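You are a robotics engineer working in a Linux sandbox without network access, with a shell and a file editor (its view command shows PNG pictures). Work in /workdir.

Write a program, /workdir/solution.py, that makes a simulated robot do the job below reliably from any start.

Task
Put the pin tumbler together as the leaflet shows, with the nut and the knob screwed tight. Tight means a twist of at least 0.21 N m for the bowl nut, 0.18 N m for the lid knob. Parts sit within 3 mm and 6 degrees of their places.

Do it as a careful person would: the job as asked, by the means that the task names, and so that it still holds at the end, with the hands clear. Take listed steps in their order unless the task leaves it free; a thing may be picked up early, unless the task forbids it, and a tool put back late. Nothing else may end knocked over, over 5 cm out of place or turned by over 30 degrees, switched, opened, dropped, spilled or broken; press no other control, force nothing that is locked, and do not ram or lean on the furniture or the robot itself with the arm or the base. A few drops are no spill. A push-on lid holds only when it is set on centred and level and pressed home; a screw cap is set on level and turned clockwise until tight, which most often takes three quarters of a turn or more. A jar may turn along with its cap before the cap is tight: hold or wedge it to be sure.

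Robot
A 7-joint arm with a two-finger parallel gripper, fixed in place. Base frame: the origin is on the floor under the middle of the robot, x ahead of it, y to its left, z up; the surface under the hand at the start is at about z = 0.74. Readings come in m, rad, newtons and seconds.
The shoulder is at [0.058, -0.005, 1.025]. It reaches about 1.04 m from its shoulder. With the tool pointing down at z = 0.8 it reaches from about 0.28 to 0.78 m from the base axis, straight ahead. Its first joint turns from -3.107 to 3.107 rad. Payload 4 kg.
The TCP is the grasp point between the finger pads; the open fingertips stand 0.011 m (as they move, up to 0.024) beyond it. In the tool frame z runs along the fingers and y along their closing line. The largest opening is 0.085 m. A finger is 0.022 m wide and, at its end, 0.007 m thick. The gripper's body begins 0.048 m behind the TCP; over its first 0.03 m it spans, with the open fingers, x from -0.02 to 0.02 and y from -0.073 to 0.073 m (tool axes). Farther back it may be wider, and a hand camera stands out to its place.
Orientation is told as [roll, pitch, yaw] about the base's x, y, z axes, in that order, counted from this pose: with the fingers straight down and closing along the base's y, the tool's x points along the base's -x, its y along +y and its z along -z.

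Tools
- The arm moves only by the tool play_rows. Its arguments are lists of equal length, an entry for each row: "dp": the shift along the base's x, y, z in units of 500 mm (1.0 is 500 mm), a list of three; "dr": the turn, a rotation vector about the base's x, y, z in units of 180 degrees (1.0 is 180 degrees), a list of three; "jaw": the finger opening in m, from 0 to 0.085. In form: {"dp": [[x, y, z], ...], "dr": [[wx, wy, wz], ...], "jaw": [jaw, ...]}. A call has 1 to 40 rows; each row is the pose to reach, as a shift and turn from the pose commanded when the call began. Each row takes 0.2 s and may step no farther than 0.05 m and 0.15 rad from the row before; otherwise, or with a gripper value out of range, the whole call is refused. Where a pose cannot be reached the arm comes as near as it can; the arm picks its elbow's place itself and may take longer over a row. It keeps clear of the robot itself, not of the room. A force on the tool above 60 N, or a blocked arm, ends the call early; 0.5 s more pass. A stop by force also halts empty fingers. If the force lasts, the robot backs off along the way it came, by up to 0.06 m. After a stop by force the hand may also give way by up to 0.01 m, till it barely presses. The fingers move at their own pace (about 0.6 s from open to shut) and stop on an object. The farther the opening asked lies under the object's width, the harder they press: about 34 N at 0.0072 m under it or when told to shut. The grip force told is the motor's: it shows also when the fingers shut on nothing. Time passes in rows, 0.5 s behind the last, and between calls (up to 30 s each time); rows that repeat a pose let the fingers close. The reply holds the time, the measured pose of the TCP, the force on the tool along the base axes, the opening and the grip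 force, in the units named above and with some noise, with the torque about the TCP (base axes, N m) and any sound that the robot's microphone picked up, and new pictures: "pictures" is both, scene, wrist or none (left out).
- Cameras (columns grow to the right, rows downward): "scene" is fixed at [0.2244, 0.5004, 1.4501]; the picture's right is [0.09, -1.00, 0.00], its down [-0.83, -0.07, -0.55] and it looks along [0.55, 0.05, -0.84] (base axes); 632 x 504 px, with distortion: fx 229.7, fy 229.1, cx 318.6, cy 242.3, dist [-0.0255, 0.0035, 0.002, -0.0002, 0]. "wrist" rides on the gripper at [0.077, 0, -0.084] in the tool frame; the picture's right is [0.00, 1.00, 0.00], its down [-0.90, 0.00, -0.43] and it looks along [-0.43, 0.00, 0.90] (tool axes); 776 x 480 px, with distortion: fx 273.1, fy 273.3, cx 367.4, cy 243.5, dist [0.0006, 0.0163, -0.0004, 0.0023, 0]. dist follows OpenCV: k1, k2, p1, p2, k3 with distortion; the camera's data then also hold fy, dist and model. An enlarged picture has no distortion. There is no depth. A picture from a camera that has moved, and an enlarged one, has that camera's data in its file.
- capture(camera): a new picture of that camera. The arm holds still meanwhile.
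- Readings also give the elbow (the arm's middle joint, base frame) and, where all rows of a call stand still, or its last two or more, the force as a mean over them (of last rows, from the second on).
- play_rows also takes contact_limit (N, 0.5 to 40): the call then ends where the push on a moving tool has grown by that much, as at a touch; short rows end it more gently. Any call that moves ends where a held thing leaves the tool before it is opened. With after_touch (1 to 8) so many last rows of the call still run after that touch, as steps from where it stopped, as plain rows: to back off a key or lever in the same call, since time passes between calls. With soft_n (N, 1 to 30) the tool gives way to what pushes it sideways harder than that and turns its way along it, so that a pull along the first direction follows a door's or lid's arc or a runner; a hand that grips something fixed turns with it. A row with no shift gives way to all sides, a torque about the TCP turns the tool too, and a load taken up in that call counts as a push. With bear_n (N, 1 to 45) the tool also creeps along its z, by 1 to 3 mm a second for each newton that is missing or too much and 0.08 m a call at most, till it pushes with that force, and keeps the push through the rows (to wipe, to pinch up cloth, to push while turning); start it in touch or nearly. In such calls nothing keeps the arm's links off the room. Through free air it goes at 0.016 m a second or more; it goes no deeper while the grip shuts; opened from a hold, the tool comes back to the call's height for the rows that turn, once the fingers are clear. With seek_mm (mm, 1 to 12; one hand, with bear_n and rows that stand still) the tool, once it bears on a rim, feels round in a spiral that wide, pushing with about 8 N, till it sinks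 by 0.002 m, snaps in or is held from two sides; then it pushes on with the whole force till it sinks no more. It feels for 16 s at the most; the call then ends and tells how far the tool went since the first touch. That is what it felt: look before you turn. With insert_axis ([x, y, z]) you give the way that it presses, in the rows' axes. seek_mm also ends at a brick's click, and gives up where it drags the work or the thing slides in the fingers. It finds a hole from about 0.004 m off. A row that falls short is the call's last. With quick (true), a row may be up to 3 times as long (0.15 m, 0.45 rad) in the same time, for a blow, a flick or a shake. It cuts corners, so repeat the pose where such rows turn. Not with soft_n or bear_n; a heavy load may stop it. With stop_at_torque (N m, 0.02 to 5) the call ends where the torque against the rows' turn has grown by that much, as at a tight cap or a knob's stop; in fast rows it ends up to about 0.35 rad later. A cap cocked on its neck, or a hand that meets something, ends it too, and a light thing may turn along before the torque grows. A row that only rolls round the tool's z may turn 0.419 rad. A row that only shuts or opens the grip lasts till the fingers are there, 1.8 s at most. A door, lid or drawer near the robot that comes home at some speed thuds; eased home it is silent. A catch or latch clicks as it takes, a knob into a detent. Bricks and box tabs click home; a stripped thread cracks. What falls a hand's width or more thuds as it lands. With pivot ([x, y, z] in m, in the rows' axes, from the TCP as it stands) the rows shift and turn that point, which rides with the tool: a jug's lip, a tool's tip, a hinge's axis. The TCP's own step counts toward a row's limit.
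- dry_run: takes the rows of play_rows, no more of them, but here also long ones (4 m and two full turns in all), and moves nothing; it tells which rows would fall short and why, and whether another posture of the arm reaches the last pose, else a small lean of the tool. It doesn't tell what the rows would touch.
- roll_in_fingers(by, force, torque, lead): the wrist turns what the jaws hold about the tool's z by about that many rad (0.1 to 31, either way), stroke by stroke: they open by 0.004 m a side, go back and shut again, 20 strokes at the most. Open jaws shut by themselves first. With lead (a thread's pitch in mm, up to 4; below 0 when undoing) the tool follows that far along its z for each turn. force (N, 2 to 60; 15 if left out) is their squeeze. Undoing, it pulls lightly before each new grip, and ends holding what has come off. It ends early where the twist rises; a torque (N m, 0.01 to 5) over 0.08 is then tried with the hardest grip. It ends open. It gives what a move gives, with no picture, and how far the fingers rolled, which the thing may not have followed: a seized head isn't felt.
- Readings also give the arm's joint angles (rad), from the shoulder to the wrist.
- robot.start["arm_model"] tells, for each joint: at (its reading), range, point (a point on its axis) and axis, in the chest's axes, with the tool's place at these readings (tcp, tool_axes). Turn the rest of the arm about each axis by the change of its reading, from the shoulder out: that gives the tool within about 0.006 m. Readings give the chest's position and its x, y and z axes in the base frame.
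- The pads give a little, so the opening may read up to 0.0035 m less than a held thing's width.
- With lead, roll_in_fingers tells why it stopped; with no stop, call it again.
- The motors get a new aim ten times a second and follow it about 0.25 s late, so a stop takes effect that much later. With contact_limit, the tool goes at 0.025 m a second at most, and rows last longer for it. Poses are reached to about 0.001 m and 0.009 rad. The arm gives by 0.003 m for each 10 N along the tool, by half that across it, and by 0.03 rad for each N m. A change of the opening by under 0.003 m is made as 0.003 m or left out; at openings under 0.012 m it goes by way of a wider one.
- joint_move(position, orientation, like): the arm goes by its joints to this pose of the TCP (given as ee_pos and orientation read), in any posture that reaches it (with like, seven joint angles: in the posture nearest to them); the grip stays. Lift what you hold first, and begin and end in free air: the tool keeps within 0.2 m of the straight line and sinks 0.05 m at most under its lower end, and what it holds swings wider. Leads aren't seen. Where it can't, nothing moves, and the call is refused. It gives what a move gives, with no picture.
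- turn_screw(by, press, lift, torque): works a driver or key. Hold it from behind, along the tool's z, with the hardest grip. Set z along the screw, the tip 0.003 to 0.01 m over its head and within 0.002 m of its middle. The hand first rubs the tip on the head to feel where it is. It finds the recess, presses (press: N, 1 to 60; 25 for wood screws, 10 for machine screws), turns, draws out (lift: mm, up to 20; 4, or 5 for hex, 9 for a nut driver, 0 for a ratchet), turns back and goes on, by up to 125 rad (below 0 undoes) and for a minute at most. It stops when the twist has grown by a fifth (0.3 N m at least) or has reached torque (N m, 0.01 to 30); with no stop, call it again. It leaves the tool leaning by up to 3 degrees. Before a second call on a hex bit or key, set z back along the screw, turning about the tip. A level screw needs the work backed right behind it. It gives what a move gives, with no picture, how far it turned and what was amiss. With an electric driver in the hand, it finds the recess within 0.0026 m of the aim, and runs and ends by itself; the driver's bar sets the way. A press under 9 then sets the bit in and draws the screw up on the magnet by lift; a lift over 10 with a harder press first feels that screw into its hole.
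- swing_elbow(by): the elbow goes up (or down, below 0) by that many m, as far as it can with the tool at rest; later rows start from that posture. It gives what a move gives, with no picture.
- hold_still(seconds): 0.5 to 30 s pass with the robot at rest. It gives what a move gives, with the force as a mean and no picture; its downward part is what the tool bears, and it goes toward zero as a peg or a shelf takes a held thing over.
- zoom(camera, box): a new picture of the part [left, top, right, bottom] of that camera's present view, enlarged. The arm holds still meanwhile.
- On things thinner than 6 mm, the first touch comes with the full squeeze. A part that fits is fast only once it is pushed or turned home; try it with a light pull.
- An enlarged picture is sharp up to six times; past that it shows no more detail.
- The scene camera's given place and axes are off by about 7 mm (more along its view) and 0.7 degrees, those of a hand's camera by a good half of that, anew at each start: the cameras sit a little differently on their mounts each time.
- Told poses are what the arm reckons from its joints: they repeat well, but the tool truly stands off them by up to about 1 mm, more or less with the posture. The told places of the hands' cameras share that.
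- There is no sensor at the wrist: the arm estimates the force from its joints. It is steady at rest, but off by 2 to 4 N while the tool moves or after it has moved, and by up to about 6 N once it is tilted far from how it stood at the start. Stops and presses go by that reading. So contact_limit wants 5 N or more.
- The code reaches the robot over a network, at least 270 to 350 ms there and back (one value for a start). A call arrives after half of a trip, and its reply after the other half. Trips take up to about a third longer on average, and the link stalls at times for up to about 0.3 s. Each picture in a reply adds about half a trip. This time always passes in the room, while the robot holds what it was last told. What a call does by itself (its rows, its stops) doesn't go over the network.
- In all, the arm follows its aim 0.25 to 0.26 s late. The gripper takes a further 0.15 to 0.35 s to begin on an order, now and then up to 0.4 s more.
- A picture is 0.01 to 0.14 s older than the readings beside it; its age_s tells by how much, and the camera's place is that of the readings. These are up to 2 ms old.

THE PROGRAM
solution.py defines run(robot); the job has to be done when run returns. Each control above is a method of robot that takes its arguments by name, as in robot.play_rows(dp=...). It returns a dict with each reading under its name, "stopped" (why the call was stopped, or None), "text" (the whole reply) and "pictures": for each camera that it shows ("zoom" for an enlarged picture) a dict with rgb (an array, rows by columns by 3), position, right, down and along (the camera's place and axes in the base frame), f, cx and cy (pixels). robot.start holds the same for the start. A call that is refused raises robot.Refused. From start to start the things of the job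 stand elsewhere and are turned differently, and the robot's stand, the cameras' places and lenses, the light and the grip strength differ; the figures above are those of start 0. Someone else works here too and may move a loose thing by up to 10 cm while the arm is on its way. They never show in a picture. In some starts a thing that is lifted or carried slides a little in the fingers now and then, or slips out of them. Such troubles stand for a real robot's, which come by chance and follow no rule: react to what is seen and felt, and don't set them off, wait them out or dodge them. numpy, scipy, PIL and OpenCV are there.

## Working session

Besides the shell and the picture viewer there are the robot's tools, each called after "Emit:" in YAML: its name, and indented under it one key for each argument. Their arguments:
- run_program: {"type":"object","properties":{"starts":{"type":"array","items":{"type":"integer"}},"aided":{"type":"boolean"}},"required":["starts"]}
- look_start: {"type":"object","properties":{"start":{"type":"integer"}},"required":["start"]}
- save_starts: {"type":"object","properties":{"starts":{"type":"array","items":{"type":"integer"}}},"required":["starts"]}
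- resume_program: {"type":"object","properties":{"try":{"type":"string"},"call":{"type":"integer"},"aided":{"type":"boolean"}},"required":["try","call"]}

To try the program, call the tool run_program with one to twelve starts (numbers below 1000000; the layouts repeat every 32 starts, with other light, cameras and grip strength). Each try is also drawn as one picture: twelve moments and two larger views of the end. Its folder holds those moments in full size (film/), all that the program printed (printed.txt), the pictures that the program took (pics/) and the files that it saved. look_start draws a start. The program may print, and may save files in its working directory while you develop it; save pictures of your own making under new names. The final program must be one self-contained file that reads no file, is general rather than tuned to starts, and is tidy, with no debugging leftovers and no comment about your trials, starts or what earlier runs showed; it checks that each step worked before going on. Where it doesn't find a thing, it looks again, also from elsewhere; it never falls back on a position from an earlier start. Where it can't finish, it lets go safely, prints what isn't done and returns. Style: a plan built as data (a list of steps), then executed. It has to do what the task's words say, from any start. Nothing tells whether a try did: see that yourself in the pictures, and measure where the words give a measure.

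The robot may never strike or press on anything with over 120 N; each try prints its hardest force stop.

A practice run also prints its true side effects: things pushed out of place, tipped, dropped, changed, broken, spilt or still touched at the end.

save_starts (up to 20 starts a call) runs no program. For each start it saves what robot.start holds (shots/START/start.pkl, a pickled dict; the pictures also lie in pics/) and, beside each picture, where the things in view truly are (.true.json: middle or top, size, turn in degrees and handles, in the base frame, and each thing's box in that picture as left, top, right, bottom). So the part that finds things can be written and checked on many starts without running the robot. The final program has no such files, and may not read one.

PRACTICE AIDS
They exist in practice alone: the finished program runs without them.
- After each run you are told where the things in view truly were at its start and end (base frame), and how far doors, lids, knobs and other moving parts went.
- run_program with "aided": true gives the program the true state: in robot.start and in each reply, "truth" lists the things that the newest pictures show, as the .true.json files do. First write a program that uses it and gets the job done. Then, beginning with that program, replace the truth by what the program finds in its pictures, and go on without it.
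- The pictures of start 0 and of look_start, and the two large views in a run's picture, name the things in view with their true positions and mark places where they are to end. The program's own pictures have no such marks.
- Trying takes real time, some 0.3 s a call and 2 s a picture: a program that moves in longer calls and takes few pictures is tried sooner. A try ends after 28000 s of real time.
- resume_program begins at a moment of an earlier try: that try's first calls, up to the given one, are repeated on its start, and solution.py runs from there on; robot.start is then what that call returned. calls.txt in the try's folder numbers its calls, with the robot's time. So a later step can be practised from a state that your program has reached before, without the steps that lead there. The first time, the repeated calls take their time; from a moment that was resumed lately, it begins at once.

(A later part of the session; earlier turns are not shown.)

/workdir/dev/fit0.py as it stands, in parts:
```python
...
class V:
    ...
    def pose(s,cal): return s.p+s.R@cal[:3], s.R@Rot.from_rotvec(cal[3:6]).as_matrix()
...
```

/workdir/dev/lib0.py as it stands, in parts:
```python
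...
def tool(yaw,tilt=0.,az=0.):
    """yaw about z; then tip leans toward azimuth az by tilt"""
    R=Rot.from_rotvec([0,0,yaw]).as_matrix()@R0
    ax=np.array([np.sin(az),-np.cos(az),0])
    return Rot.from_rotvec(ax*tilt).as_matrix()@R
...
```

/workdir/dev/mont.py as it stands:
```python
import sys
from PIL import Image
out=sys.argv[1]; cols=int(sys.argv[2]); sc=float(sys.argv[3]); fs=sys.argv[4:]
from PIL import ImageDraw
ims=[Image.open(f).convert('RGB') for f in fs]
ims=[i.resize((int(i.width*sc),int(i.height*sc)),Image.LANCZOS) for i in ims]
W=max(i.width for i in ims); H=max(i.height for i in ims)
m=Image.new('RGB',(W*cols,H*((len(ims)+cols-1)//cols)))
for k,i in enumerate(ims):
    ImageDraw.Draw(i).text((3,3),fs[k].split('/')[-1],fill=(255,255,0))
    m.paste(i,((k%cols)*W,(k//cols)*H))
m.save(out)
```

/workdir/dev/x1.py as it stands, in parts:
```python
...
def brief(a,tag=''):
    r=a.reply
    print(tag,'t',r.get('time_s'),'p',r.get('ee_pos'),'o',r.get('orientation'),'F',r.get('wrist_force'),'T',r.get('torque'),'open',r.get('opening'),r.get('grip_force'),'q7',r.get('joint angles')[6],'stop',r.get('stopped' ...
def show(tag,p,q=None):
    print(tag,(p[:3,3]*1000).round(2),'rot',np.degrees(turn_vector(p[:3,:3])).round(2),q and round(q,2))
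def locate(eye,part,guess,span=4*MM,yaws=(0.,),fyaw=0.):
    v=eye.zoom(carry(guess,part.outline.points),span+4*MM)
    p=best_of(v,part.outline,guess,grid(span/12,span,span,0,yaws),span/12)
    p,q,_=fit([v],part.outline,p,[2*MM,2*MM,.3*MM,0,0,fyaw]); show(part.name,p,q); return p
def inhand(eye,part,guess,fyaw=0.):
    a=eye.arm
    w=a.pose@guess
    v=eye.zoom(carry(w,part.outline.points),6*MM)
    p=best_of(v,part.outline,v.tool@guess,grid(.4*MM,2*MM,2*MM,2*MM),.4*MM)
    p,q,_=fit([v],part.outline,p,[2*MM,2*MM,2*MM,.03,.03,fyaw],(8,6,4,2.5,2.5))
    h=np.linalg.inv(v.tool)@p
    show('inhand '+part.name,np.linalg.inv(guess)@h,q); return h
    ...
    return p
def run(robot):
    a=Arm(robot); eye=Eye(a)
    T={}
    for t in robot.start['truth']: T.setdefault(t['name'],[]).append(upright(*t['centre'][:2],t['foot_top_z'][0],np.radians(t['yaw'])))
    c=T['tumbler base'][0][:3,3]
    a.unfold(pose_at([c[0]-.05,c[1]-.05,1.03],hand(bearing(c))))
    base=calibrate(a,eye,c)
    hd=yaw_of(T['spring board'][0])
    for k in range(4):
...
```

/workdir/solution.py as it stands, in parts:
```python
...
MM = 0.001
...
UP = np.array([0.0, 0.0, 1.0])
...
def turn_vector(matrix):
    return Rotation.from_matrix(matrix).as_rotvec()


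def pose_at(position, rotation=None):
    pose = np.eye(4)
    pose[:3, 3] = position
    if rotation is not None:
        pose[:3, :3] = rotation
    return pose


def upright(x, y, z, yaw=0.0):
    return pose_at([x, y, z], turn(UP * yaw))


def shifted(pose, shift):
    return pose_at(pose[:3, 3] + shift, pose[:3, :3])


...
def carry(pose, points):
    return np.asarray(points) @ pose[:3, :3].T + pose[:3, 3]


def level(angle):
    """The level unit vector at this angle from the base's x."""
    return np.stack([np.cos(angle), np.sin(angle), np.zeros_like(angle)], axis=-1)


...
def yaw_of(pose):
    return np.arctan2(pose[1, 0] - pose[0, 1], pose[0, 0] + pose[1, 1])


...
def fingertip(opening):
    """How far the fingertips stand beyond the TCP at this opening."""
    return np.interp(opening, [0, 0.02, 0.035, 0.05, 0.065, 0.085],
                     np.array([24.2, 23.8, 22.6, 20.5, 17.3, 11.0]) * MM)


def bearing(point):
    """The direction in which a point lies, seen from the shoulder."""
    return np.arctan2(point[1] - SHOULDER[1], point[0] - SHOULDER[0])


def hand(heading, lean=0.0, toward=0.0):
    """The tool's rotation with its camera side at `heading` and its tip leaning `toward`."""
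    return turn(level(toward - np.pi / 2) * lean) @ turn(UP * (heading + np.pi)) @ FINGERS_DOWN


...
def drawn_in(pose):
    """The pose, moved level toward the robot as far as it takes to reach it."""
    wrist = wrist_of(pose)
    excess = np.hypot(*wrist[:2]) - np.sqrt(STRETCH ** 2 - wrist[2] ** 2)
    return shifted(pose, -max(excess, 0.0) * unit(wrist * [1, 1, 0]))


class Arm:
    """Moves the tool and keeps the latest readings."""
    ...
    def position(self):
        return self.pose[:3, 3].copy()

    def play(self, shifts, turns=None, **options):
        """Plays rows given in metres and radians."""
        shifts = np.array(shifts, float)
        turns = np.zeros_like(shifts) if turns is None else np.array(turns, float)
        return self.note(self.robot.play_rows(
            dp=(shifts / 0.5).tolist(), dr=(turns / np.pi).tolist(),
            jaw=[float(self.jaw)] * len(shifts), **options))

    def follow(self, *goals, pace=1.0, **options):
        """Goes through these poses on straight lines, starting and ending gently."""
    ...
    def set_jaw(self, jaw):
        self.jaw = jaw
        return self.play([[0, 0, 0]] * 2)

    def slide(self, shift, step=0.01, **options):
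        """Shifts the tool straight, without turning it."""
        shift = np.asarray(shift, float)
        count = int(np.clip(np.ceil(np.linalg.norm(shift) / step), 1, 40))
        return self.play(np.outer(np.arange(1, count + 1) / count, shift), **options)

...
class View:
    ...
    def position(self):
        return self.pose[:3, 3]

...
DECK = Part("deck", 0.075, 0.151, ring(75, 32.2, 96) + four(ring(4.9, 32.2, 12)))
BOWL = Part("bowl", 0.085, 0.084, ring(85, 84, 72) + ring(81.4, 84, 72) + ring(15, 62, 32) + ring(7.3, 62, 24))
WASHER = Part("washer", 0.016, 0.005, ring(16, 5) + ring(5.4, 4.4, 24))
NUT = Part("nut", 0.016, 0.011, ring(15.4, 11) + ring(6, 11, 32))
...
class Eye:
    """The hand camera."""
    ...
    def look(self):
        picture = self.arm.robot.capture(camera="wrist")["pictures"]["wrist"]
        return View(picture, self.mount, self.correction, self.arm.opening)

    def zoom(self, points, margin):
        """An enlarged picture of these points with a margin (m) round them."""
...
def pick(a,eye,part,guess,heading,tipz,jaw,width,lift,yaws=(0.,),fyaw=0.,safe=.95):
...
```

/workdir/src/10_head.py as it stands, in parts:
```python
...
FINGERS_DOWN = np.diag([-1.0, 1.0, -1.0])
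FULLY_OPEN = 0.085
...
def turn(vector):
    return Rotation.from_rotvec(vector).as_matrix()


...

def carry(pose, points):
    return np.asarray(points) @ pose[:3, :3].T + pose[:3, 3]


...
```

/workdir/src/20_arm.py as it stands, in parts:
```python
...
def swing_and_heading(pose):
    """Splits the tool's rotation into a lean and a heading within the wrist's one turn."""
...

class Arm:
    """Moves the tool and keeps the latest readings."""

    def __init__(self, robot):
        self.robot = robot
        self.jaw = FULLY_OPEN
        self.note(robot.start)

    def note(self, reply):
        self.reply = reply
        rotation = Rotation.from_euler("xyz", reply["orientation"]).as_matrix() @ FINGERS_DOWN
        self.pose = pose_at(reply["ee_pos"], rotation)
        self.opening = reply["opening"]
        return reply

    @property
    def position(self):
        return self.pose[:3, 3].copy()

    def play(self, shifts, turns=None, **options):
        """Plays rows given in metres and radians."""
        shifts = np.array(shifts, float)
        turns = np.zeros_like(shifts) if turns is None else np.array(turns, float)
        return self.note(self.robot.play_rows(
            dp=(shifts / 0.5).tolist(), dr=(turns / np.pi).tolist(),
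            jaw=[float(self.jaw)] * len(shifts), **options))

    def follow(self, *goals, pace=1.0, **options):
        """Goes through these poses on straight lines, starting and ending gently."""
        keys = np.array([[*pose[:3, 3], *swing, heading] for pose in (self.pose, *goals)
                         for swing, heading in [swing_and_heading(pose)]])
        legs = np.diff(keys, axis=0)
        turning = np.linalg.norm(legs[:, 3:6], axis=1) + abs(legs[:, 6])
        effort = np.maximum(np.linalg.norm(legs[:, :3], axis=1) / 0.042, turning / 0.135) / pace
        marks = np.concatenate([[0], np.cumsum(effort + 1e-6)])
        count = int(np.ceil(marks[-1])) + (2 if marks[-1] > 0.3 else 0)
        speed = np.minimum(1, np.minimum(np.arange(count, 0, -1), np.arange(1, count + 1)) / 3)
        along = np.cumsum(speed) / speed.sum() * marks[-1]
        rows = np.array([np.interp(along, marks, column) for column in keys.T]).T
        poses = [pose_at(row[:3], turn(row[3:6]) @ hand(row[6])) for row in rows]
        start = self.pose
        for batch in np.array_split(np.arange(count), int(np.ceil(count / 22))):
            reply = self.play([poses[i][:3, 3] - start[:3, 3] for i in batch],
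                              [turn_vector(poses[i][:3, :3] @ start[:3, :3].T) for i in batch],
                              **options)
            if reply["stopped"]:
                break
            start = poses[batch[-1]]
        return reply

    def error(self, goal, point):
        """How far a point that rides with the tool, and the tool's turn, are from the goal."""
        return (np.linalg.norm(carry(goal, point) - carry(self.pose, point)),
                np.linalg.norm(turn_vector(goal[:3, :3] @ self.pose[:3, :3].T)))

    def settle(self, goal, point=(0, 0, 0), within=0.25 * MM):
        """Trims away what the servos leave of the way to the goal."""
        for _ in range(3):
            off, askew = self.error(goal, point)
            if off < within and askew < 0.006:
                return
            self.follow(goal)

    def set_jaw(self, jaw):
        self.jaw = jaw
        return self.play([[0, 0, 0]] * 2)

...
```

View /workdir/pics/a.png

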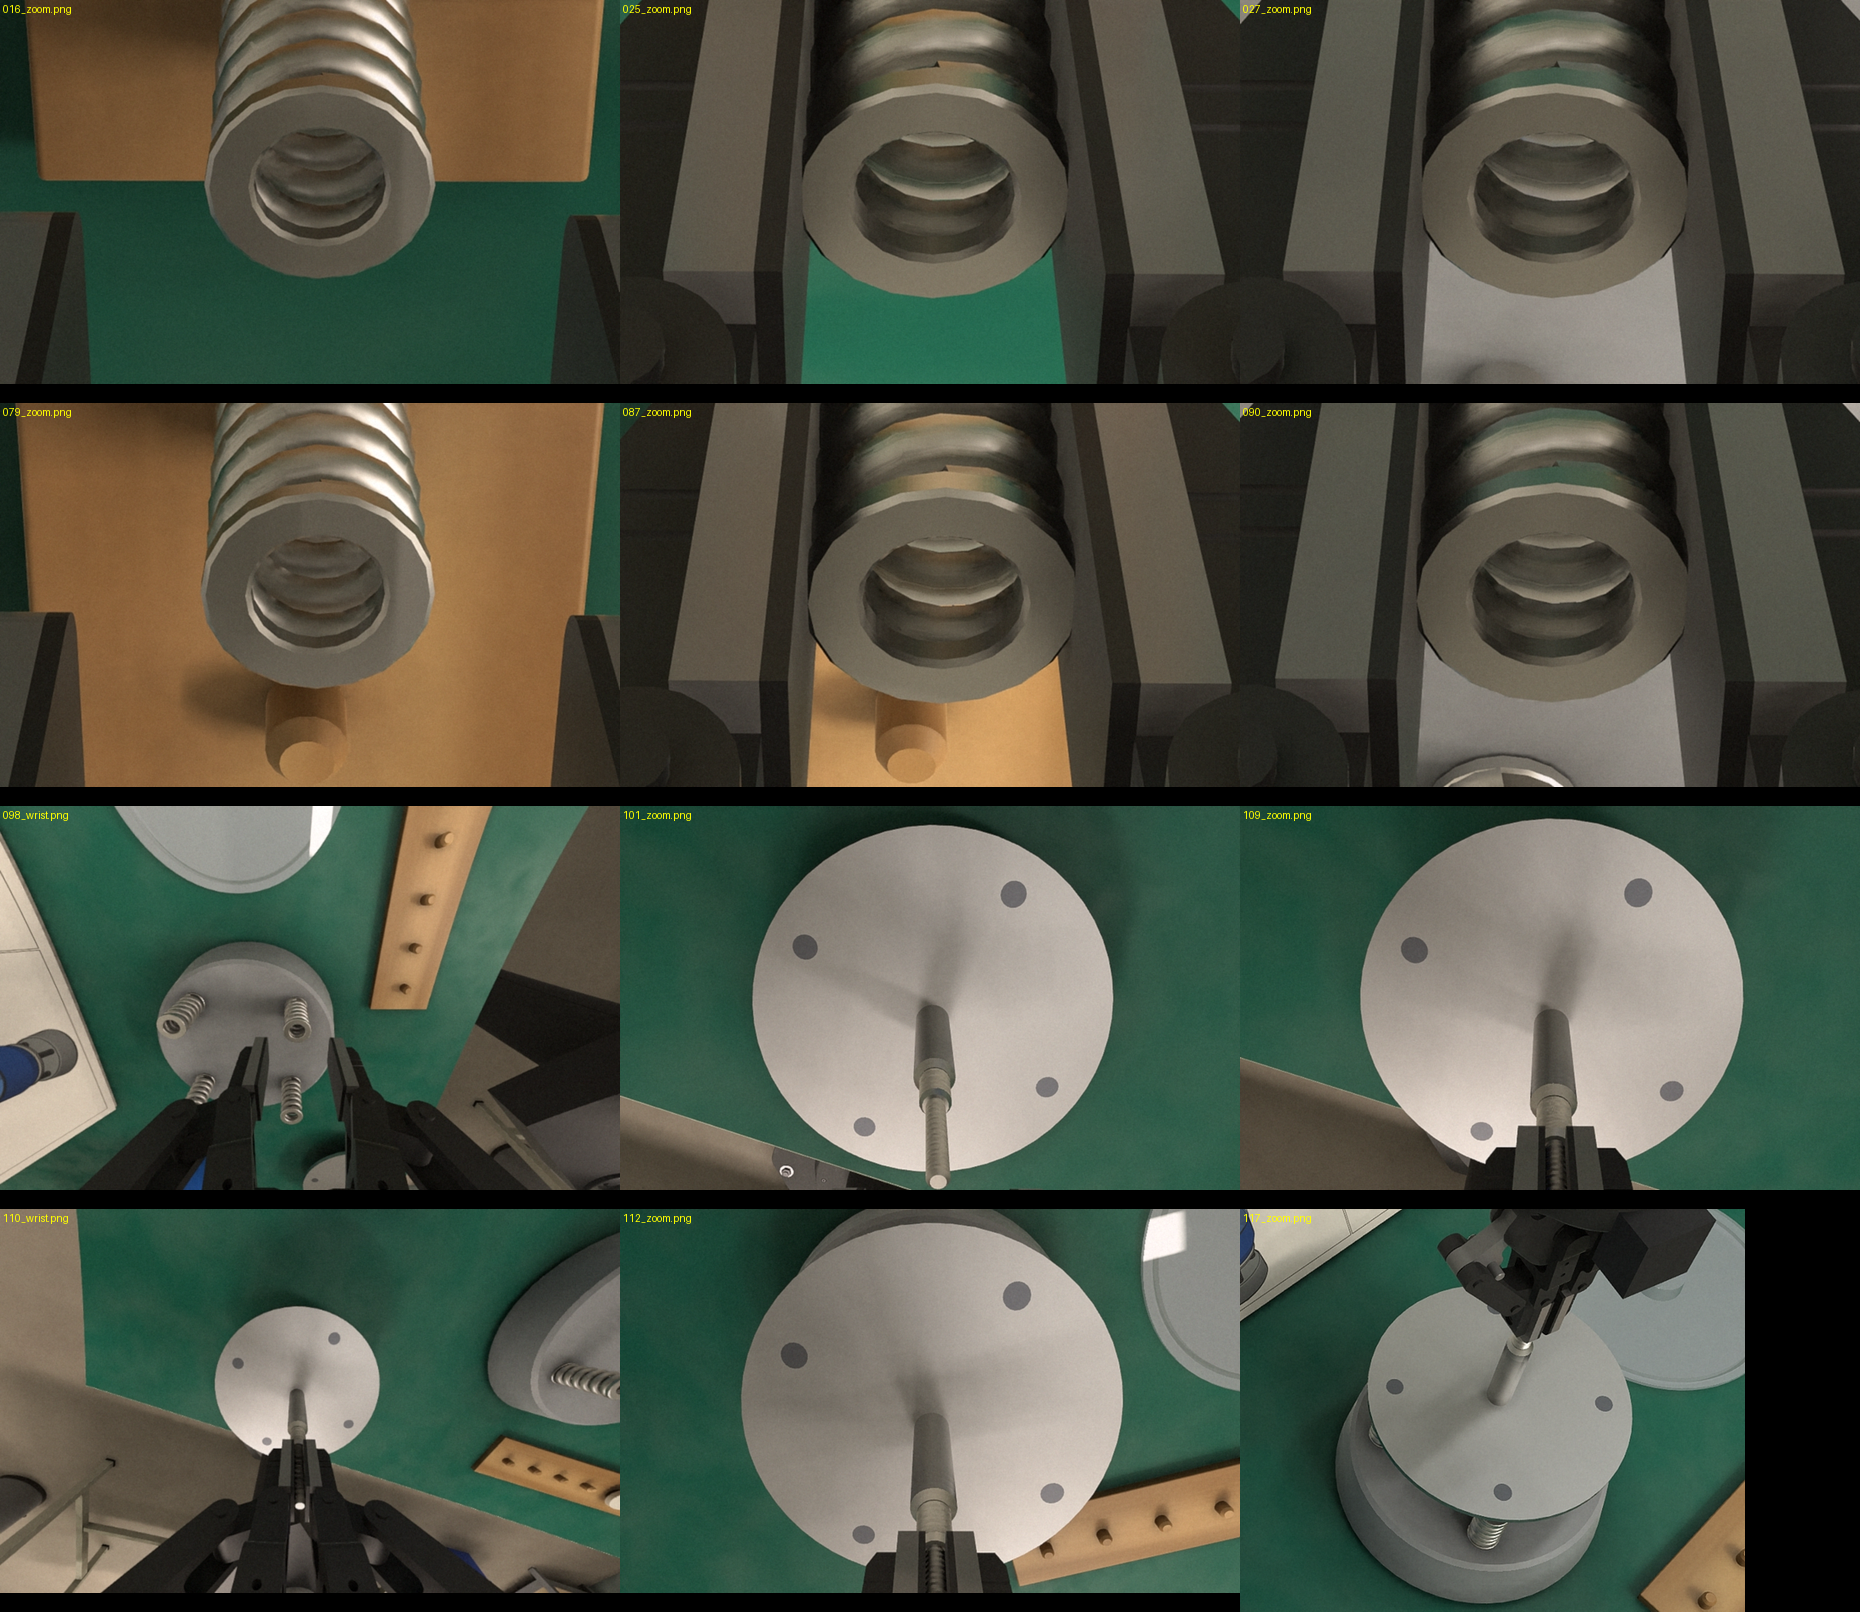

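```bash
cd /workdir; python3 - <<'EOF'
s=open('dev/x1.py').read()
open('dev/xc.py','w').write(s[:s.index('def run(robot)')]+'''
CORR=np.array([[0.999994, 0.001802, -0.002951, -0.002194], [-0.001806, 0.999997, -0.00138, -0.005476], [0.002948, 0.001386, 0.999995, 0.002575], [0.0, 0.0, 0.0, 1.0]])
MOUNT=np.array([[-0.001638, -0.902819, -0.430017, 0.076777], [0.999999, -0.001407, -0.000856, 0.000116], [0.000168, -0.430018, 0.90282, -0.084761], [0.0, 0.0, 0.0, 1.0]])
def resume(robot):
    r=robot.play_rows(dp=[[0,0,0]],dr=[[0,0,0]],jaw=[robot.start.get('opening',.03) if not HOLD else 0.],pictures='wrist')
    robot.start=r
    a=Arm(robot); eye=Eye(a); eye.correction=CORR; eye.mount=MOUNT; a.jaw=0. if HOLD else a.opening
    return a,eye
HOLD=False
''')
EOF
cat > dev/x2.py <<'EOF'
def run(robot):
    print(list(robot.start))
    a,eye=resume(robot)
    c=np.array([.5447,.3743,.74]); out=bearing(c)
    # servo test
    g=pose_at([c[0],c[1],1.0],hand(out)); a.follow(g); p0=a.position; R0=a.pose[:3,:3]; cum=np.zeros(3)
    rad,tan=level(out),level(out+np.pi/2)
    for d,n in [(-UP*2,2),(tan*.4,5),(-tan*.4,6),(rad*.4,5),(-rad*.4,6),(-UP*2,2)]:
        for k in range(n):
            a.play([d*MM]); cum+=d; m=(a.position-p0)*1000
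            print('cmd',np.array([cum@rad,cum@tan,cum[2]]).round(2),'meas',np.array([m@rad,m@tan,m[2]]).round(2),'rot',(turn_vector(a.pose[:3,:3]@R0.T)*1000).round(0),a.reply['joint angles'])
    # rod from above
    R=hand(out); a.follow(pose_at(np.array([c[0],c[1],.985])-R@[.077,0,0],R))
    eye.zoom(carry(upright(c[0],c[1],.80),DECK.outline.points),.005)
    eye.zoom(np.array([[c[0],c[1],.95]]),.012)
    # bowl by the rim
    b=upright(.424,.661,.74); ob=bearing(b[:3,3])
    R=hand(ob-np.pi/2); a.jaw=.03
    g=pose_at(b[:3,3]-level(ob)*.0832+UP*(.084-.030+fingertip(.004)),R)
    a.follow(shifted(a.pose,UP*.01),pose_at([*g[:2,3],.99],R),shifted(g,UP*.045)); brief(a,'hover')
    eye.look()
    b=locate(eye,BOWL,b)
    g=pose_at(b[:3,3]-level(ob)*.0832+UP*(.084-.030+fingertip(.004)),R)
    a.follow(g,pace=.5); brief(a,'at'); a.set_jaw(0.); brief(a,'closed')
    h=np.linalg.inv(a.pose)@b
    a.slide(UP*.03); brief(a,'lifted')
    h=inhand(eye,BOWL,h); eye.look()
    y0=yaw_of(a.pose@h)+out-ob
    tgt=upright(c[0],c[1],.8325,y0)
    g=shifted(tgt,UP*.126)@np.linalg.inv(h)
    a.follow(drawn_in(pose_at([*a.position[:2],g[2,3]+.005],a.pose[:3,:3])),shifted(g,UP*.005),g,pace=.7); brief(a,'over')
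    h=inhand(eye,BOWL,h)
    g=shifted(tgt,UP*.123)@np.linalg.inv(h); a.follow(g); show('bowl at',a.pose@h)
    a.slide(-UP*.128,.005,contact_limit=8); brief(a,'down'); show('bowl at',a.pose@h); print(a.reply['text'])
    h=inhand(eye,BOWL,h)
    a.set_jaw(.025); a.slide(UP*.05)
    locate(eye,BOWL,tgt)
    R=hand(out); a.follow(pose_at([*a.position[:2],.99],a.pose[:3,:3]),pose_at(np.array([c[0],c[1],.985])-R@[.077,0,0],R))
    locate(eye,BOWL,tgt)
    eye.zoom(np.array([[c[0],c[1],.95]]),.012)
EOF
cat src/[1-4]*.py dev/xc.py dev/x2.py > solution.py
```

```text
(no output)
```

Emit:
resume_program:
  try: "005_start0"
  call: 98
  aided: true

```text
start 0: the program ran to its end; ended at 219 s after 50 calls; force stops 0; side effects: none; picture: runs/006_start0/film.png
truly, at the start (base frame, m): coil spring middle [0.471, 0.234, 0.767], turned -43.0 degrees; coil spring middle [0.5, 0.207, 0.767], turned -43.0 degrees; coil spring middle [0.529, 0.179, 0.767], turned -43.0 degrees; coil spring middle [0.559, 0.152, 0.767], turned -43.0 degrees; motor deck middle [0.26, 0.455, 0.815], turned -10.0 degrees; tumbler bowl middle [0.424, 0.661, 0.782], turned -6.0 degrees; thick washer middle [0.592, 0.122, 0.756], turned -43.0 degrees; tumbler lid middle [0.705, 0.235, 0.751], turned -47.0 degrees; bowl nut middle [0.64, 0.077, 0.753], turned -43.0 degrees; lid knob middle [0.757, 0.022, 0.75], turned 5.0 degrees; spring board middle [0.562, 0.149, 0.749], turned -43.0 degrees; tumbler base middle [0.544, 0.375, 0.771], turned -45.0 degrees
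truly, at the end (base frame, m): motor deck middle [0.544, 0.375, 0.875], turned -45.0 degrees; tumbler bowl middle [0.544, 0.375, 0.874], turned -30.0 degrees; thick washer middle [0.592, 0.122, 0.756], turned -43.0 degrees; tumbler lid middle [0.705, 0.235, 0.751], turned -47.0 degrees; bowl nut middle [0.639, 0.077, 0.753], turned -43.0 degrees; lid knob middle [0.757, 0.022, 0.75], turned 5.0 degrees; tumbler base middle [0.544, 0.375, 0.771], turned -45.0 degrees; spring board middle [0.562, 0.149, 0.749], turned -43.0 degrees; leaflet middle [0.792, 0.521, 0.873], turned -46.0 degrees
 0.] [0.71, 0.799, 0.147, 0.812, -0.101, 1.545, 0.056]
cmd [ 0.8 -0.4 -4. ] meas [ 0.87 -0.67 -4.4 ] rot [-1.  1. -0.] [0.71, 0.799, 0.147, 0.812, -0.101, 1.546, 0.056]
cmd [ 0.4 -0.4 -4. ] meas [ 0.87 -0.67 -4.3 ] rot [0. 0. 0.] [0.71, 0.799, 0.147, 0.812, -0.101, 1.546, 0.056]
cmd [-0.  -0.4 -4. ] meas [ 0.06  0.08 -4.2 ] rot [0. 0. 0.] [0.712, 0.796, 0.147, 0.817, -0.101, 1.543, 0.056]
cmd [-0.4 -0.4 -4. ] meas [ 0.08 -0.06 -4.3 ] rot [0. 0. 0.] [0.71, 0.796, 0.147, 0.817, -0.101, 1.543, 0.056]
cmd [-0.4 -0.4 -6. ] meas [ 0.3 -0.1 -6.3] rot [0. 0. 0.] [0.71, 0.798, 0.147, 0.824, -0.101, 1.536, 0.056]
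cmd [-0.4 -0.4 -8. ] meas [ 0.06  0.08 -8.5 ] rot [-1.  1. -0.] [0.712, 0.798, 0.147, 0.829, -0.101, 1.531, 0.056]
hover t 189.2 p [0.3842, 0.5887, 0.8623] o [-0.002, 0.002, 2.636] F [0.4, 0.7, -0.1] T [0.07, -0.11, -0.04] open 0.0301 0.0 q7 -1.443 stop None
bowl [424.82 660.33 739.98] rot [0. 0. 0.] 0.98
at t 192.1 p [0.3847, 0.5871, 0.8184] o [-0.002, 0.002, 2.636] F [0.8, 1.0, 0.5] T [-0.18, 0.1, 0.12] open 0.0301 0.1 q7 -1.429 stop None
closed t 193.9 p [0.3845, 0.5874, 0.8184] o [-0.003, 0.002, 2.637] F [1.4, 1.1, -0.3] T [0.13, 0.09, 0.03] open 0.0038 31.0 q7 -1.428 stop None
lifted t 195.3 p [0.3843, 0.5867, 0.8483] o [0.005, 0.003, 2.636] F [0.0, 0.5, -3.4] T [-0.18, -0.03, -0.04] open 0.0038 31.3 q7 -1.442 stop None
inhand bowl [ 0.47 -0.91 -0.13] rot [-0.2   0.11 -0.  ] 0.92
over t 200.9 p [0.4784, 0.3243, 1.0367] o [-0.01, 0.0, 2.23] F [0.9, 1.7, -3.2] T [-0.47, 0.34, 0.1] open 0.0038 30.8 q7 -1.384 stop None
inhand bowl [-0.08 -0.09 -0.2 ] rot [-0.09  0.08  0.  ] 0.93
bowl at [544.7  375.1  955.23] rot [  0.14   0.07 -23.32] None
down t 208.5 p [0.4784, 0.3241, 0.9102] o [-0.014, 0.0, 2.231] F [-0.2, -0.4, 4.2] T [-0.1, 0.16, 0.15] open 0.0038 31.0 q7 -1.337 stop None
bowl at [544.79 374.76 832.36] rot [  0.31  -0.08 -23.26] None
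time_s: 208.5
ee_pos: [0.4784, 0.3241, 0.9102]
orientation: [-0.014, 0.0, 2.231]
wrist_force: [-0.2, -0.4, 4.2]
torque: [-0.1, 0.16, 0.15]
opening: 0.0038
grip_force: 31.0
joint angles: [0.915, 0.648, 0.438, 1.442, -0.291, 1.103, -1.337]
elbow: [0.2209, 0.1989, 1.359]
joints allow a turn about the tool's z of: [2.269, -5.411]
chest position: [-0.0003, -0.0001, 1.0248]
chest axes: [[1.0, 0.0, 0.0001], [0.0, 1.0, 0.0001], [-0.0001, -0.0001, 1.0]]
inhand bowl [0.12 0.08 0.07] rot [ 0.06 -0.05 -0.  ] 0.91
bowl [544.7  374.04 832.07] rot [  0.     0.   -23.54] 0.93
bowl [544.53 373.81 832.11] rot [  0.     0.   -23.54] 0.99
```

```bash
cd /workdir; d=$(ls -d runs/* | tail -1); echo $d; cut -c1-220 $d/printed.txt | head -40; tail -3 $d/calls.txt; python3 dev/mont.py pics/a.png 3 0.8 $(ls $d/pics/*.png | tail -12)
```

```text
runs/006_start0
['stopped', 'text', 'time_s', 'ee_pos', 'orientation', 'wrist_force', 'torque', 'opening', 'grip_force', 'joint angles', 'elbow', "joints allow a turn about the tool's z of", 'chest position', 'chest axes', 'truth', 'pic
cmd [ 0.  0. -2.] meas [ 0.16 -0.12 -2.4 ] rot [-1.  1. -0.] [0.712, 0.796, 0.148, 0.812, -0.103, 1.548, 0.056]
cmd [ 0.  0. -4.] meas [ 0.34  0.12 -4.5 ] rot [0. 0. 0.] [0.712, 0.796, 0.148, 0.817, -0.101, 1.543, 0.056]
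cmd [ 0.   0.4 -4. ] meas [ 0.2  0.1 -4.5] rot [0. 0. 0.] [0.712, 0.796, 0.148, 0.819, -0.101, 1.543, 0.056]
cmd [ 0.   0.8 -4. ] meas [ 0.47  0.77 -4.3 ] rot [-1.  1. -0.] [0.712, 0.798, 0.148, 0.815, -0.101, 1.545, 0.054]
cmd [ 0.   1.2 -4. ] meas [ 0.55  0.71 -4.4 ] rot [-1.  1. -0.] [0.712, 0.798, 0.148, 0.815, -0.101, 1.545, 0.054]
cmd [ 0.   1.6 -4. ] meas [-0.12  1.48 -4.4 ] rot [0. 0. 0.] [0.714, 0.796, 0.148, 0.82, -0.101, 1.541, 0.054]
cmd [ 0.  2. -4.] meas [ 0.33  2.4  -4.  ] rot [-1.  1. -0.] [0.716, 0.798, 0.148, 0.815, -0.101, 1.545, 0.052]
cmd [ 0.   1.6 -4. ] meas [-0.07  1.06 -4.5 ] rot [0. 0. 0.] [0.714, 0.796, 0.148, 0.82, -0.101, 1.541, 0.054]
cmd [ 0.   1.2 -4. ] meas [-0.08  1.2  -4.4 ] rot [0. 0. 0.] [0.714, 0.796, 0.148, 0.819, -0.101, 1.541, 0.054]
cmd [ 0.   0.8 -4. ] meas [ 0.85  0.61 -4.3 ] rot [-1.  1. -0.] [0.712, 0.798, 0.148, 0.813, -0.101, 1.545, 0.054]
cmd [-0.   0.4 -4. ] meas [ 0.97  0.77 -4.3 ] rot [-1.  1. -0.] [0.712, 0.798, 0.148, 0.813, -0.101, 1.545, 0.054]
cmd [-0.  0. -4.] meas [ 0.18 -0.26 -4.1 ] rot [0. 0. 0.] [0.71, 0.796, 0.147, 0.817, -0.101, 1.543, 0.056]
cmd [-0.  -0.4 -4. ] meas [ 0.18 -0.26 -4.2 ] rot [0. 0. 0.] [0.712, 0.796, 0.148, 0.817, -0.101, 1.543, 0.056]
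cmd [ 0.4 -0.4 -4. ] meas [ 0.18 -0.26 -4.2 ] rot [0. 0. 0.] [0.712, 0.796, 0.148, 0.817, -0.101, 1.543, 0.056]
cmd [ 0.8 -0.4 -4. ] meas [ 1.03 -0.79 -4.3 ] rot [-1.  1. -0.] [0.71, 0.799, 0.147, 0.812, -0.101, 1.546, 0.056]
cmd [ 1.2 -0.4 -4. ] meas [ 1.09 -0.72 -4.3 ] rot [0. 0. 0.] [0.71, 0.799, 0.147, 0.812, -0.101, 1.546, 0.056]
cmd [ 1.6 -0.4 -4. ] meas [ 1.09 -0.72 -4.3 ] rot [0. 0. 0.] [0.71, 0.799, 0.147, 0.812, -0.101, 1.546, 0.056]
cmd [ 2.  -0.4 -4. ] meas [ 2.32 -0.27 -4.6 ] rot [-1.  1. -0.] [0.71, 0.805, 0.147, 0.803, -0.103, 1.55, 0.056]
cmd [ 1.6 -0.4 -4. ] meas [ 2.32 -0.27 -4.4 ] rot [0. 0. 0.] [0.71, 0.803, 0.147, 0.803, -0.103, 1.55, 0.056]
cmd [ 1.2 -0.4 -4. ] meas [ 0.87 -0.67 -4.1 ] rot [0. 0. 0.] [0.71, 0.799, 0.147, 0.812, -0.101, 1.545, 0.056]
cmd [ 0.8 -0.4 -4. ] meas [ 0.87 -0.67 -4.4 ] rot [-1.  1. -0.] [0.71, 0.799, 0.147, 0.812, -0.101, 1.546, 0.056]
cmd [ 0.4 -0.4 -4. ] meas [ 0.87 -0.67 -4.3 ] rot [0. 0. 0.] [0.71, 0.799, 0.147, 0.812, -0.101, 1.546, 0.056]
cmd [-0.  -0.4 -4. ] meas [ 0.06  0.08 -4.2 ] rot [0. 0. 0.] [0.712, 0.796, 0.147, 0.817, -0.101, 1.543, 0.056]
cmd [-0.4 -0.4 -4. ] meas [ 0.08 -0.06 -4.3 ] rot [0. 0. 0.] [0.71, 0.796, 0.147, 0.817, -0.101, 1.543, 0.056]
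cmd [-0.4 -0.4 -6. ] meas [ 0.3 -0.1 -6.3] rot [0. 0. 0.] [0.71, 0.798, 0.147, 0.824, -0.101, 1.536, 0.056]
cmd [-0.4 -0.4 -8. ] meas [ 0.06  0.08 -8.5 ] rot [-1.  1. -0.] [0.712, 0.798, 0.147, 0.829, -0.101, 1.531, 0.056]
hover t 189.2 p [0.3842, 0.5887, 0.8623] o [-0.002, 0.002, 2.636] F [0.4, 0.7, -0.1] T [0.07, -0.11, -0.04] open 0.0301 0.0 q7 -1.443 stop None
bowl [424.82 660.33 739.98] rot [0. 0. 0.] 0.98
at t 192.1 p [0.3847, 0.5871, 0.8184] o [-0.002, 0.002, 2.636] F [0.8, 1.0, 0.5] T [-0.18, 0.1, 0.12] open 0.0301 0.1 q7 -1.429 stop None
closed t 193.9 p [0.3845, 0.5874, 0.8184] o [-0.003, 0.002, 2.637] F [1.4, 1.1, -0.3] T [0.13, 0.09, 0.03] open 0.0038 31.0 q7 -1.428 stop None
lifted t 195.3 p [0.3843, 0.5867, 0.8483] o [0.005, 0.003, 2.636] F [0.0, 0.5, -3.4] T [-0.18, -0.03, -0.04] open 0.0038 31.3 q7 -1.442 stop None
inhand bowl [ 0.47 -0.91 -0.13] rot [-0.2   0.11 -0.  ] 0.92
over t 200.9 p [0.4784, 0.3243, 1.0367] o [-0.01, 0.0, 2.23] F [0.9, 1.7, -3.2] T [-0.47, 0.34, 0.1] open 0.0038 30.8 q7 -1.384 stop None
inhand bowl [-0.08 -0.09 -0.2 ] rot [-0.09  0.08  0.  ] 0.93
bowl at [544.7  375.1  955.23] rot [  0.14   0.07 -23.32] None
down t 208.5 p [0.4784, 0.3241, 0.9102] o [-0.014, 0.0, 2.231] F [-0.2, -0.4, 4.2] T [-0.1, 0.16, 0.15] open 0.0038 31.0 q7 -1.337 stop None
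bowl at [544.79 374.76 832.36] rot [  0.31  -0.08 -23.26] None
time_s: 208.5
ee_pos: [0.4784, 0.3241, 0.9102]
146 217.8 s play_rows
147 218.2 s zoom
148 218.8 s zoom
```

View /workdir/pics/a.png

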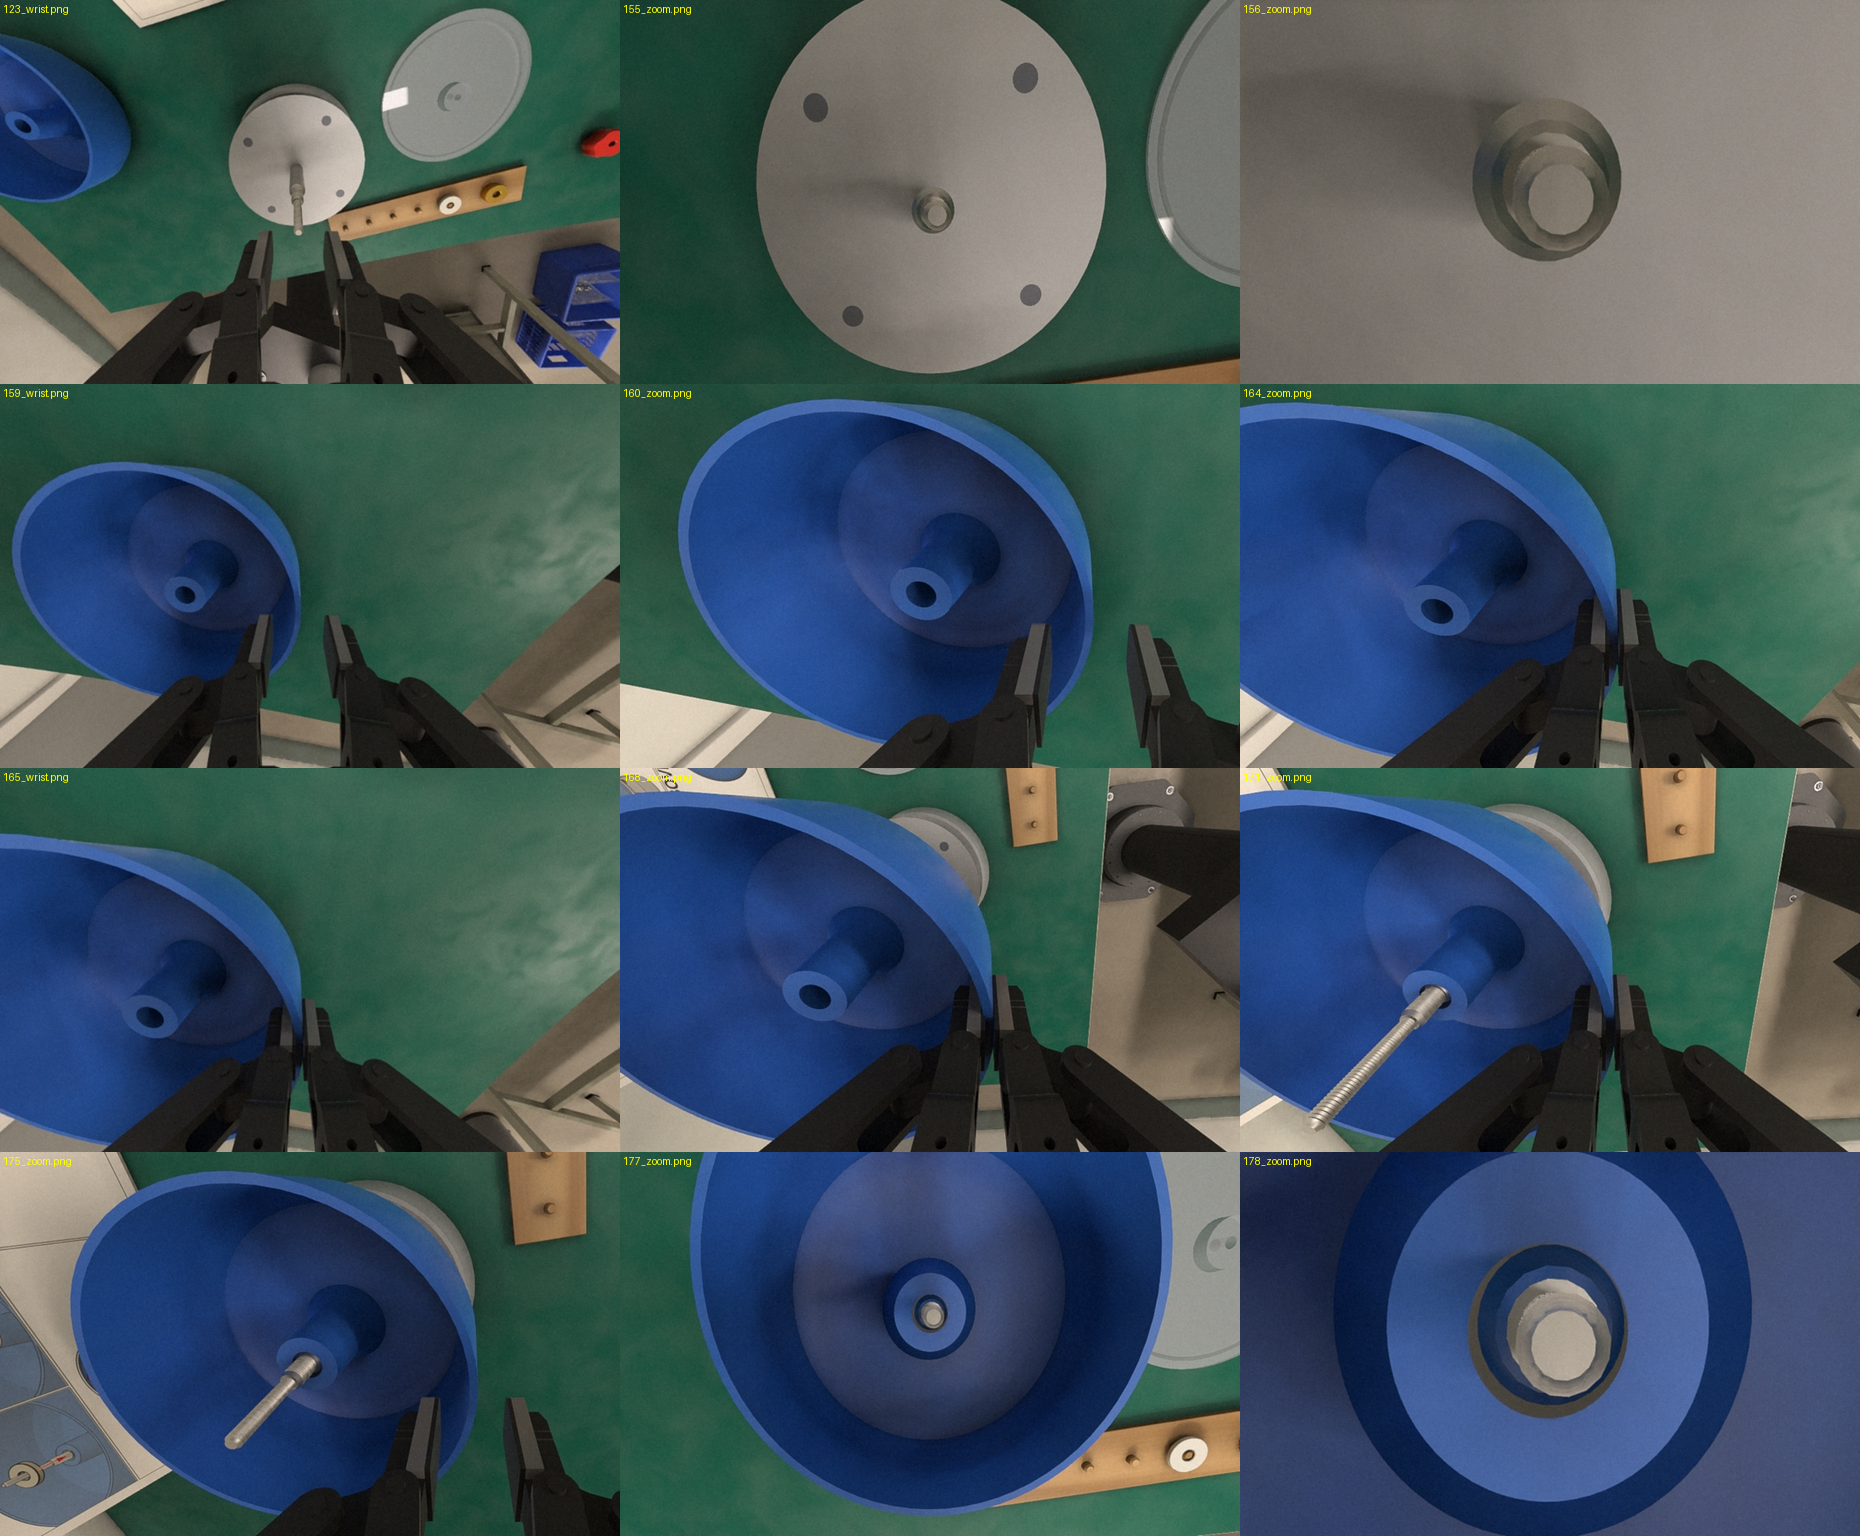

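```bash
cd /workdir; python3 - <<'EOF'
s=open('src/20_arm.py').read()
a=s.index('class Arm:'); b=s.index('    def error(')
s=s[:a]+'''class Arm:
    """Moves the tool. `pose` is what the readings tell, `aim` what the rows have asked for."""

    def __init__(self, robot):
        self.robot = robot
        self.jaw = FULLY_OPEN
        self.note(robot.start)

    def note(self, reply, aim=None):
        self.reply = reply
        rotation = Rotation.from_euler("xyz", reply["orientation"]).as_matrix() @ FINGERS_DOWN
        self.pose = pose_at(reply["ee_pos"], rotation)
        self.opening = reply["opening"]
        self.aim = self.pose
        if aim is not None and not reply["stopped"]:
            shift, twist = step_between(aim, self.pose)
            if np.linalg.norm(shift) < 2 * MM and np.linalg.norm(twist) < 0.02:
                self.aim = stepped(aim, 0.3 * shift, 0.3 * twist)
        return reply

    @property
    def position(self):
        return self.pose[:3, 3].copy()

    def play(self, shifts, turns=None, **options):
        """Plays rows given in metres and radians."""
        shifts = np.array(shifts, float)
        turns = np.zeros_like(shifts) if turns is None else np.array(turns, float)
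        reply = self.robot.play_rows(dp=(shifts / 0.5).tolist(), dr=(turns / np.pi).tolist(),
                                     jaw=[float(self.jaw)] * len(shifts), **options)
        return self.note(reply, stepped(self.aim, shifts[-1], turns[-1]))

    def follow(self, *goals, pace=1.0, **options):
        """Goes through these poses on straight lines, starting and ending gently."""
        keys = np.array([[*pose[:3, 3], *swing, heading] for pose in (self.aim, *goals)
                         for swing, heading in [swing_and_heading(pose)]])
        legs = np.diff(keys, axis=0)
        turning = np.linalg.norm(legs[:, 3:6], axis=1) + abs(legs[:, 6])
        effort = np.maximum(np.linalg.norm(legs[:, :3], axis=1) / 0.042, turning / 0.135) / pace
        marks = np.concatenate([[0], np.cumsum(effort + 1e-6)])
        count = int(np.ceil(marks[-1])) + (2 if marks[-1] > 0.3 else 0)
        speed = np.minimum(1, np.minimum(np.arange(count, 0, -1), np.arange(1, count + 1)) / 3)
        along = np.cumsum(speed) / speed.sum() * marks[-1]
        rows = np.array([np.interp(along, marks, column) for column in keys.T]).T
        poses = [pose_at(row[:3], turn(row[3:6]) @ hand(row[6])) for row in rows]
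        while poses:
            steps = [step_between(self.aim, pose) for pose in poses[:40]]
            wide = [i for i, (_, twist) in enumerate(steps) if np.linalg.norm(twist) > 2.9]
            steps = steps[:wide[0]] if wide else steps
            if self.play(*zip(*steps), **options)["stopped"]:
                break
            poses = poses[len(steps):]
        return self.reply

'''+s[b:]
a=s.index('    def error('); b=s.index('    def set_jaw(')
s=s[:a]+'''    def settle(self, goal, point=(0, 0, 0), within=0.3 * MM):
        """Trims away what the servos leave of the way of a point that rides with the tool."""
        for _ in range(4):
            miss = carry(goal, point) - carry(self.pose, point)
            if np.linalg.norm(miss * [1, 1, 0.4]) < within:
                return
            self.play([0.8 * miss])

'''+s[b:]
open('src/20_arm.py','w').write(s)
s=open('src/10_head.py').read()
s=s.replace('''def carry(pose''','''def step_between(start, goal):
    """The shift and the turn, along the base's axes, that lead from one pose to the other."""
    return goal[:3, 3] - start[:3, 3], turn_vector(goal[:3, :3] @ start[:3, :3].T)


def stepped(pose, shift, twist):
    return pose_at(pose[:3, 3] + shift, turn(twist) @ pose[:3, :3])


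def carry(pose''')
open('src/10_head.py','w').write(s)
EOF
cat > dev/x3.py <<'EOF'
def run(robot):
    a,eye=resume(robot)
    c=np.array([.5446,.3740,.74]); out=bearing(c)
    hd=np.radians(-43)
    h=pick(a,eye,WASHER,upright(.592,.122,.754),hd,-.003,.048,.032,.03,safe=.99)
    eye.look()
    tgt=upright(c[0],c[1],.894,yaw_of(a.pose@h))
    g=shifted(tgt,UP*.061)@np.linalg.inv(h)
    a.follow(pose_at([*a.position[:2],g[2,3]+.01],a.pose[:3,:3]),shifted(g,UP*.01),g); brief(a,'over')
    h=inhand(eye,WASHER,h)
    g=shifted(tgt,UP*.061)@np.linalg.inv(h); a.settle(g,h[:3,3]); show('washer at',a.pose@h)
    a.slide(-UP*.066,.004,contact_limit=6); brief(a,'down'); show('washer at',a.pose@h)
    h=inhand(eye,WASHER,h); show('washer at',a.pose@h)
    a.set_jaw(.046); a.slide(UP*.02)
    locate(eye,WASHER,tgt)
    h=pick(a,eye,NUT,upright(.640,.077,.748),hd,.002,.048,.031,.03,safe=.99)
    tgt=upright(c[0],c[1],.899,yaw_of(a.pose@h))
    g=shifted(tgt,UP*.056)@np.linalg.inv(h)
    a.follow(pose_at([*a.position[:2],g[2,3]+.01],a.pose[:3,:3]),shifted(g,UP*.01),g); brief(a,'over')
    h=inhand(eye,NUT,h)
    g=shifted(tgt,UP*.056)@np.linalg.inv(h); a.settle(g,h[:3,3]); show('nut at',a.pose@h)
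    a.slide(-UP*.055,.004,contact_limit=6); brief(a,'down'); show('nut at',a.pose@h); print(a.reply['text'])
    h=inhand(eye,NUT,h); show('nut at',a.pose@h)
    for k in range(5):
        r=a.note(robot.roll_in_fingers(by=18.85,force=20,torque=.3,lead=1.5)); print(r['text'])
        a.jaw=a.opening
        v=eye.zoom(carry(upright(c[0],c[1],.9),NUT.outline.points),.015)
        print([t for t in robot.capture(camera='wrist')['truth'] if 'nut' in t['name']])
        if r['stopped'] or 'twist' in r['text']: break
EOF
cat src/[1-4]*.py dev/xc.py dev/x3.py > solution.py
```

```text
(no output)
```

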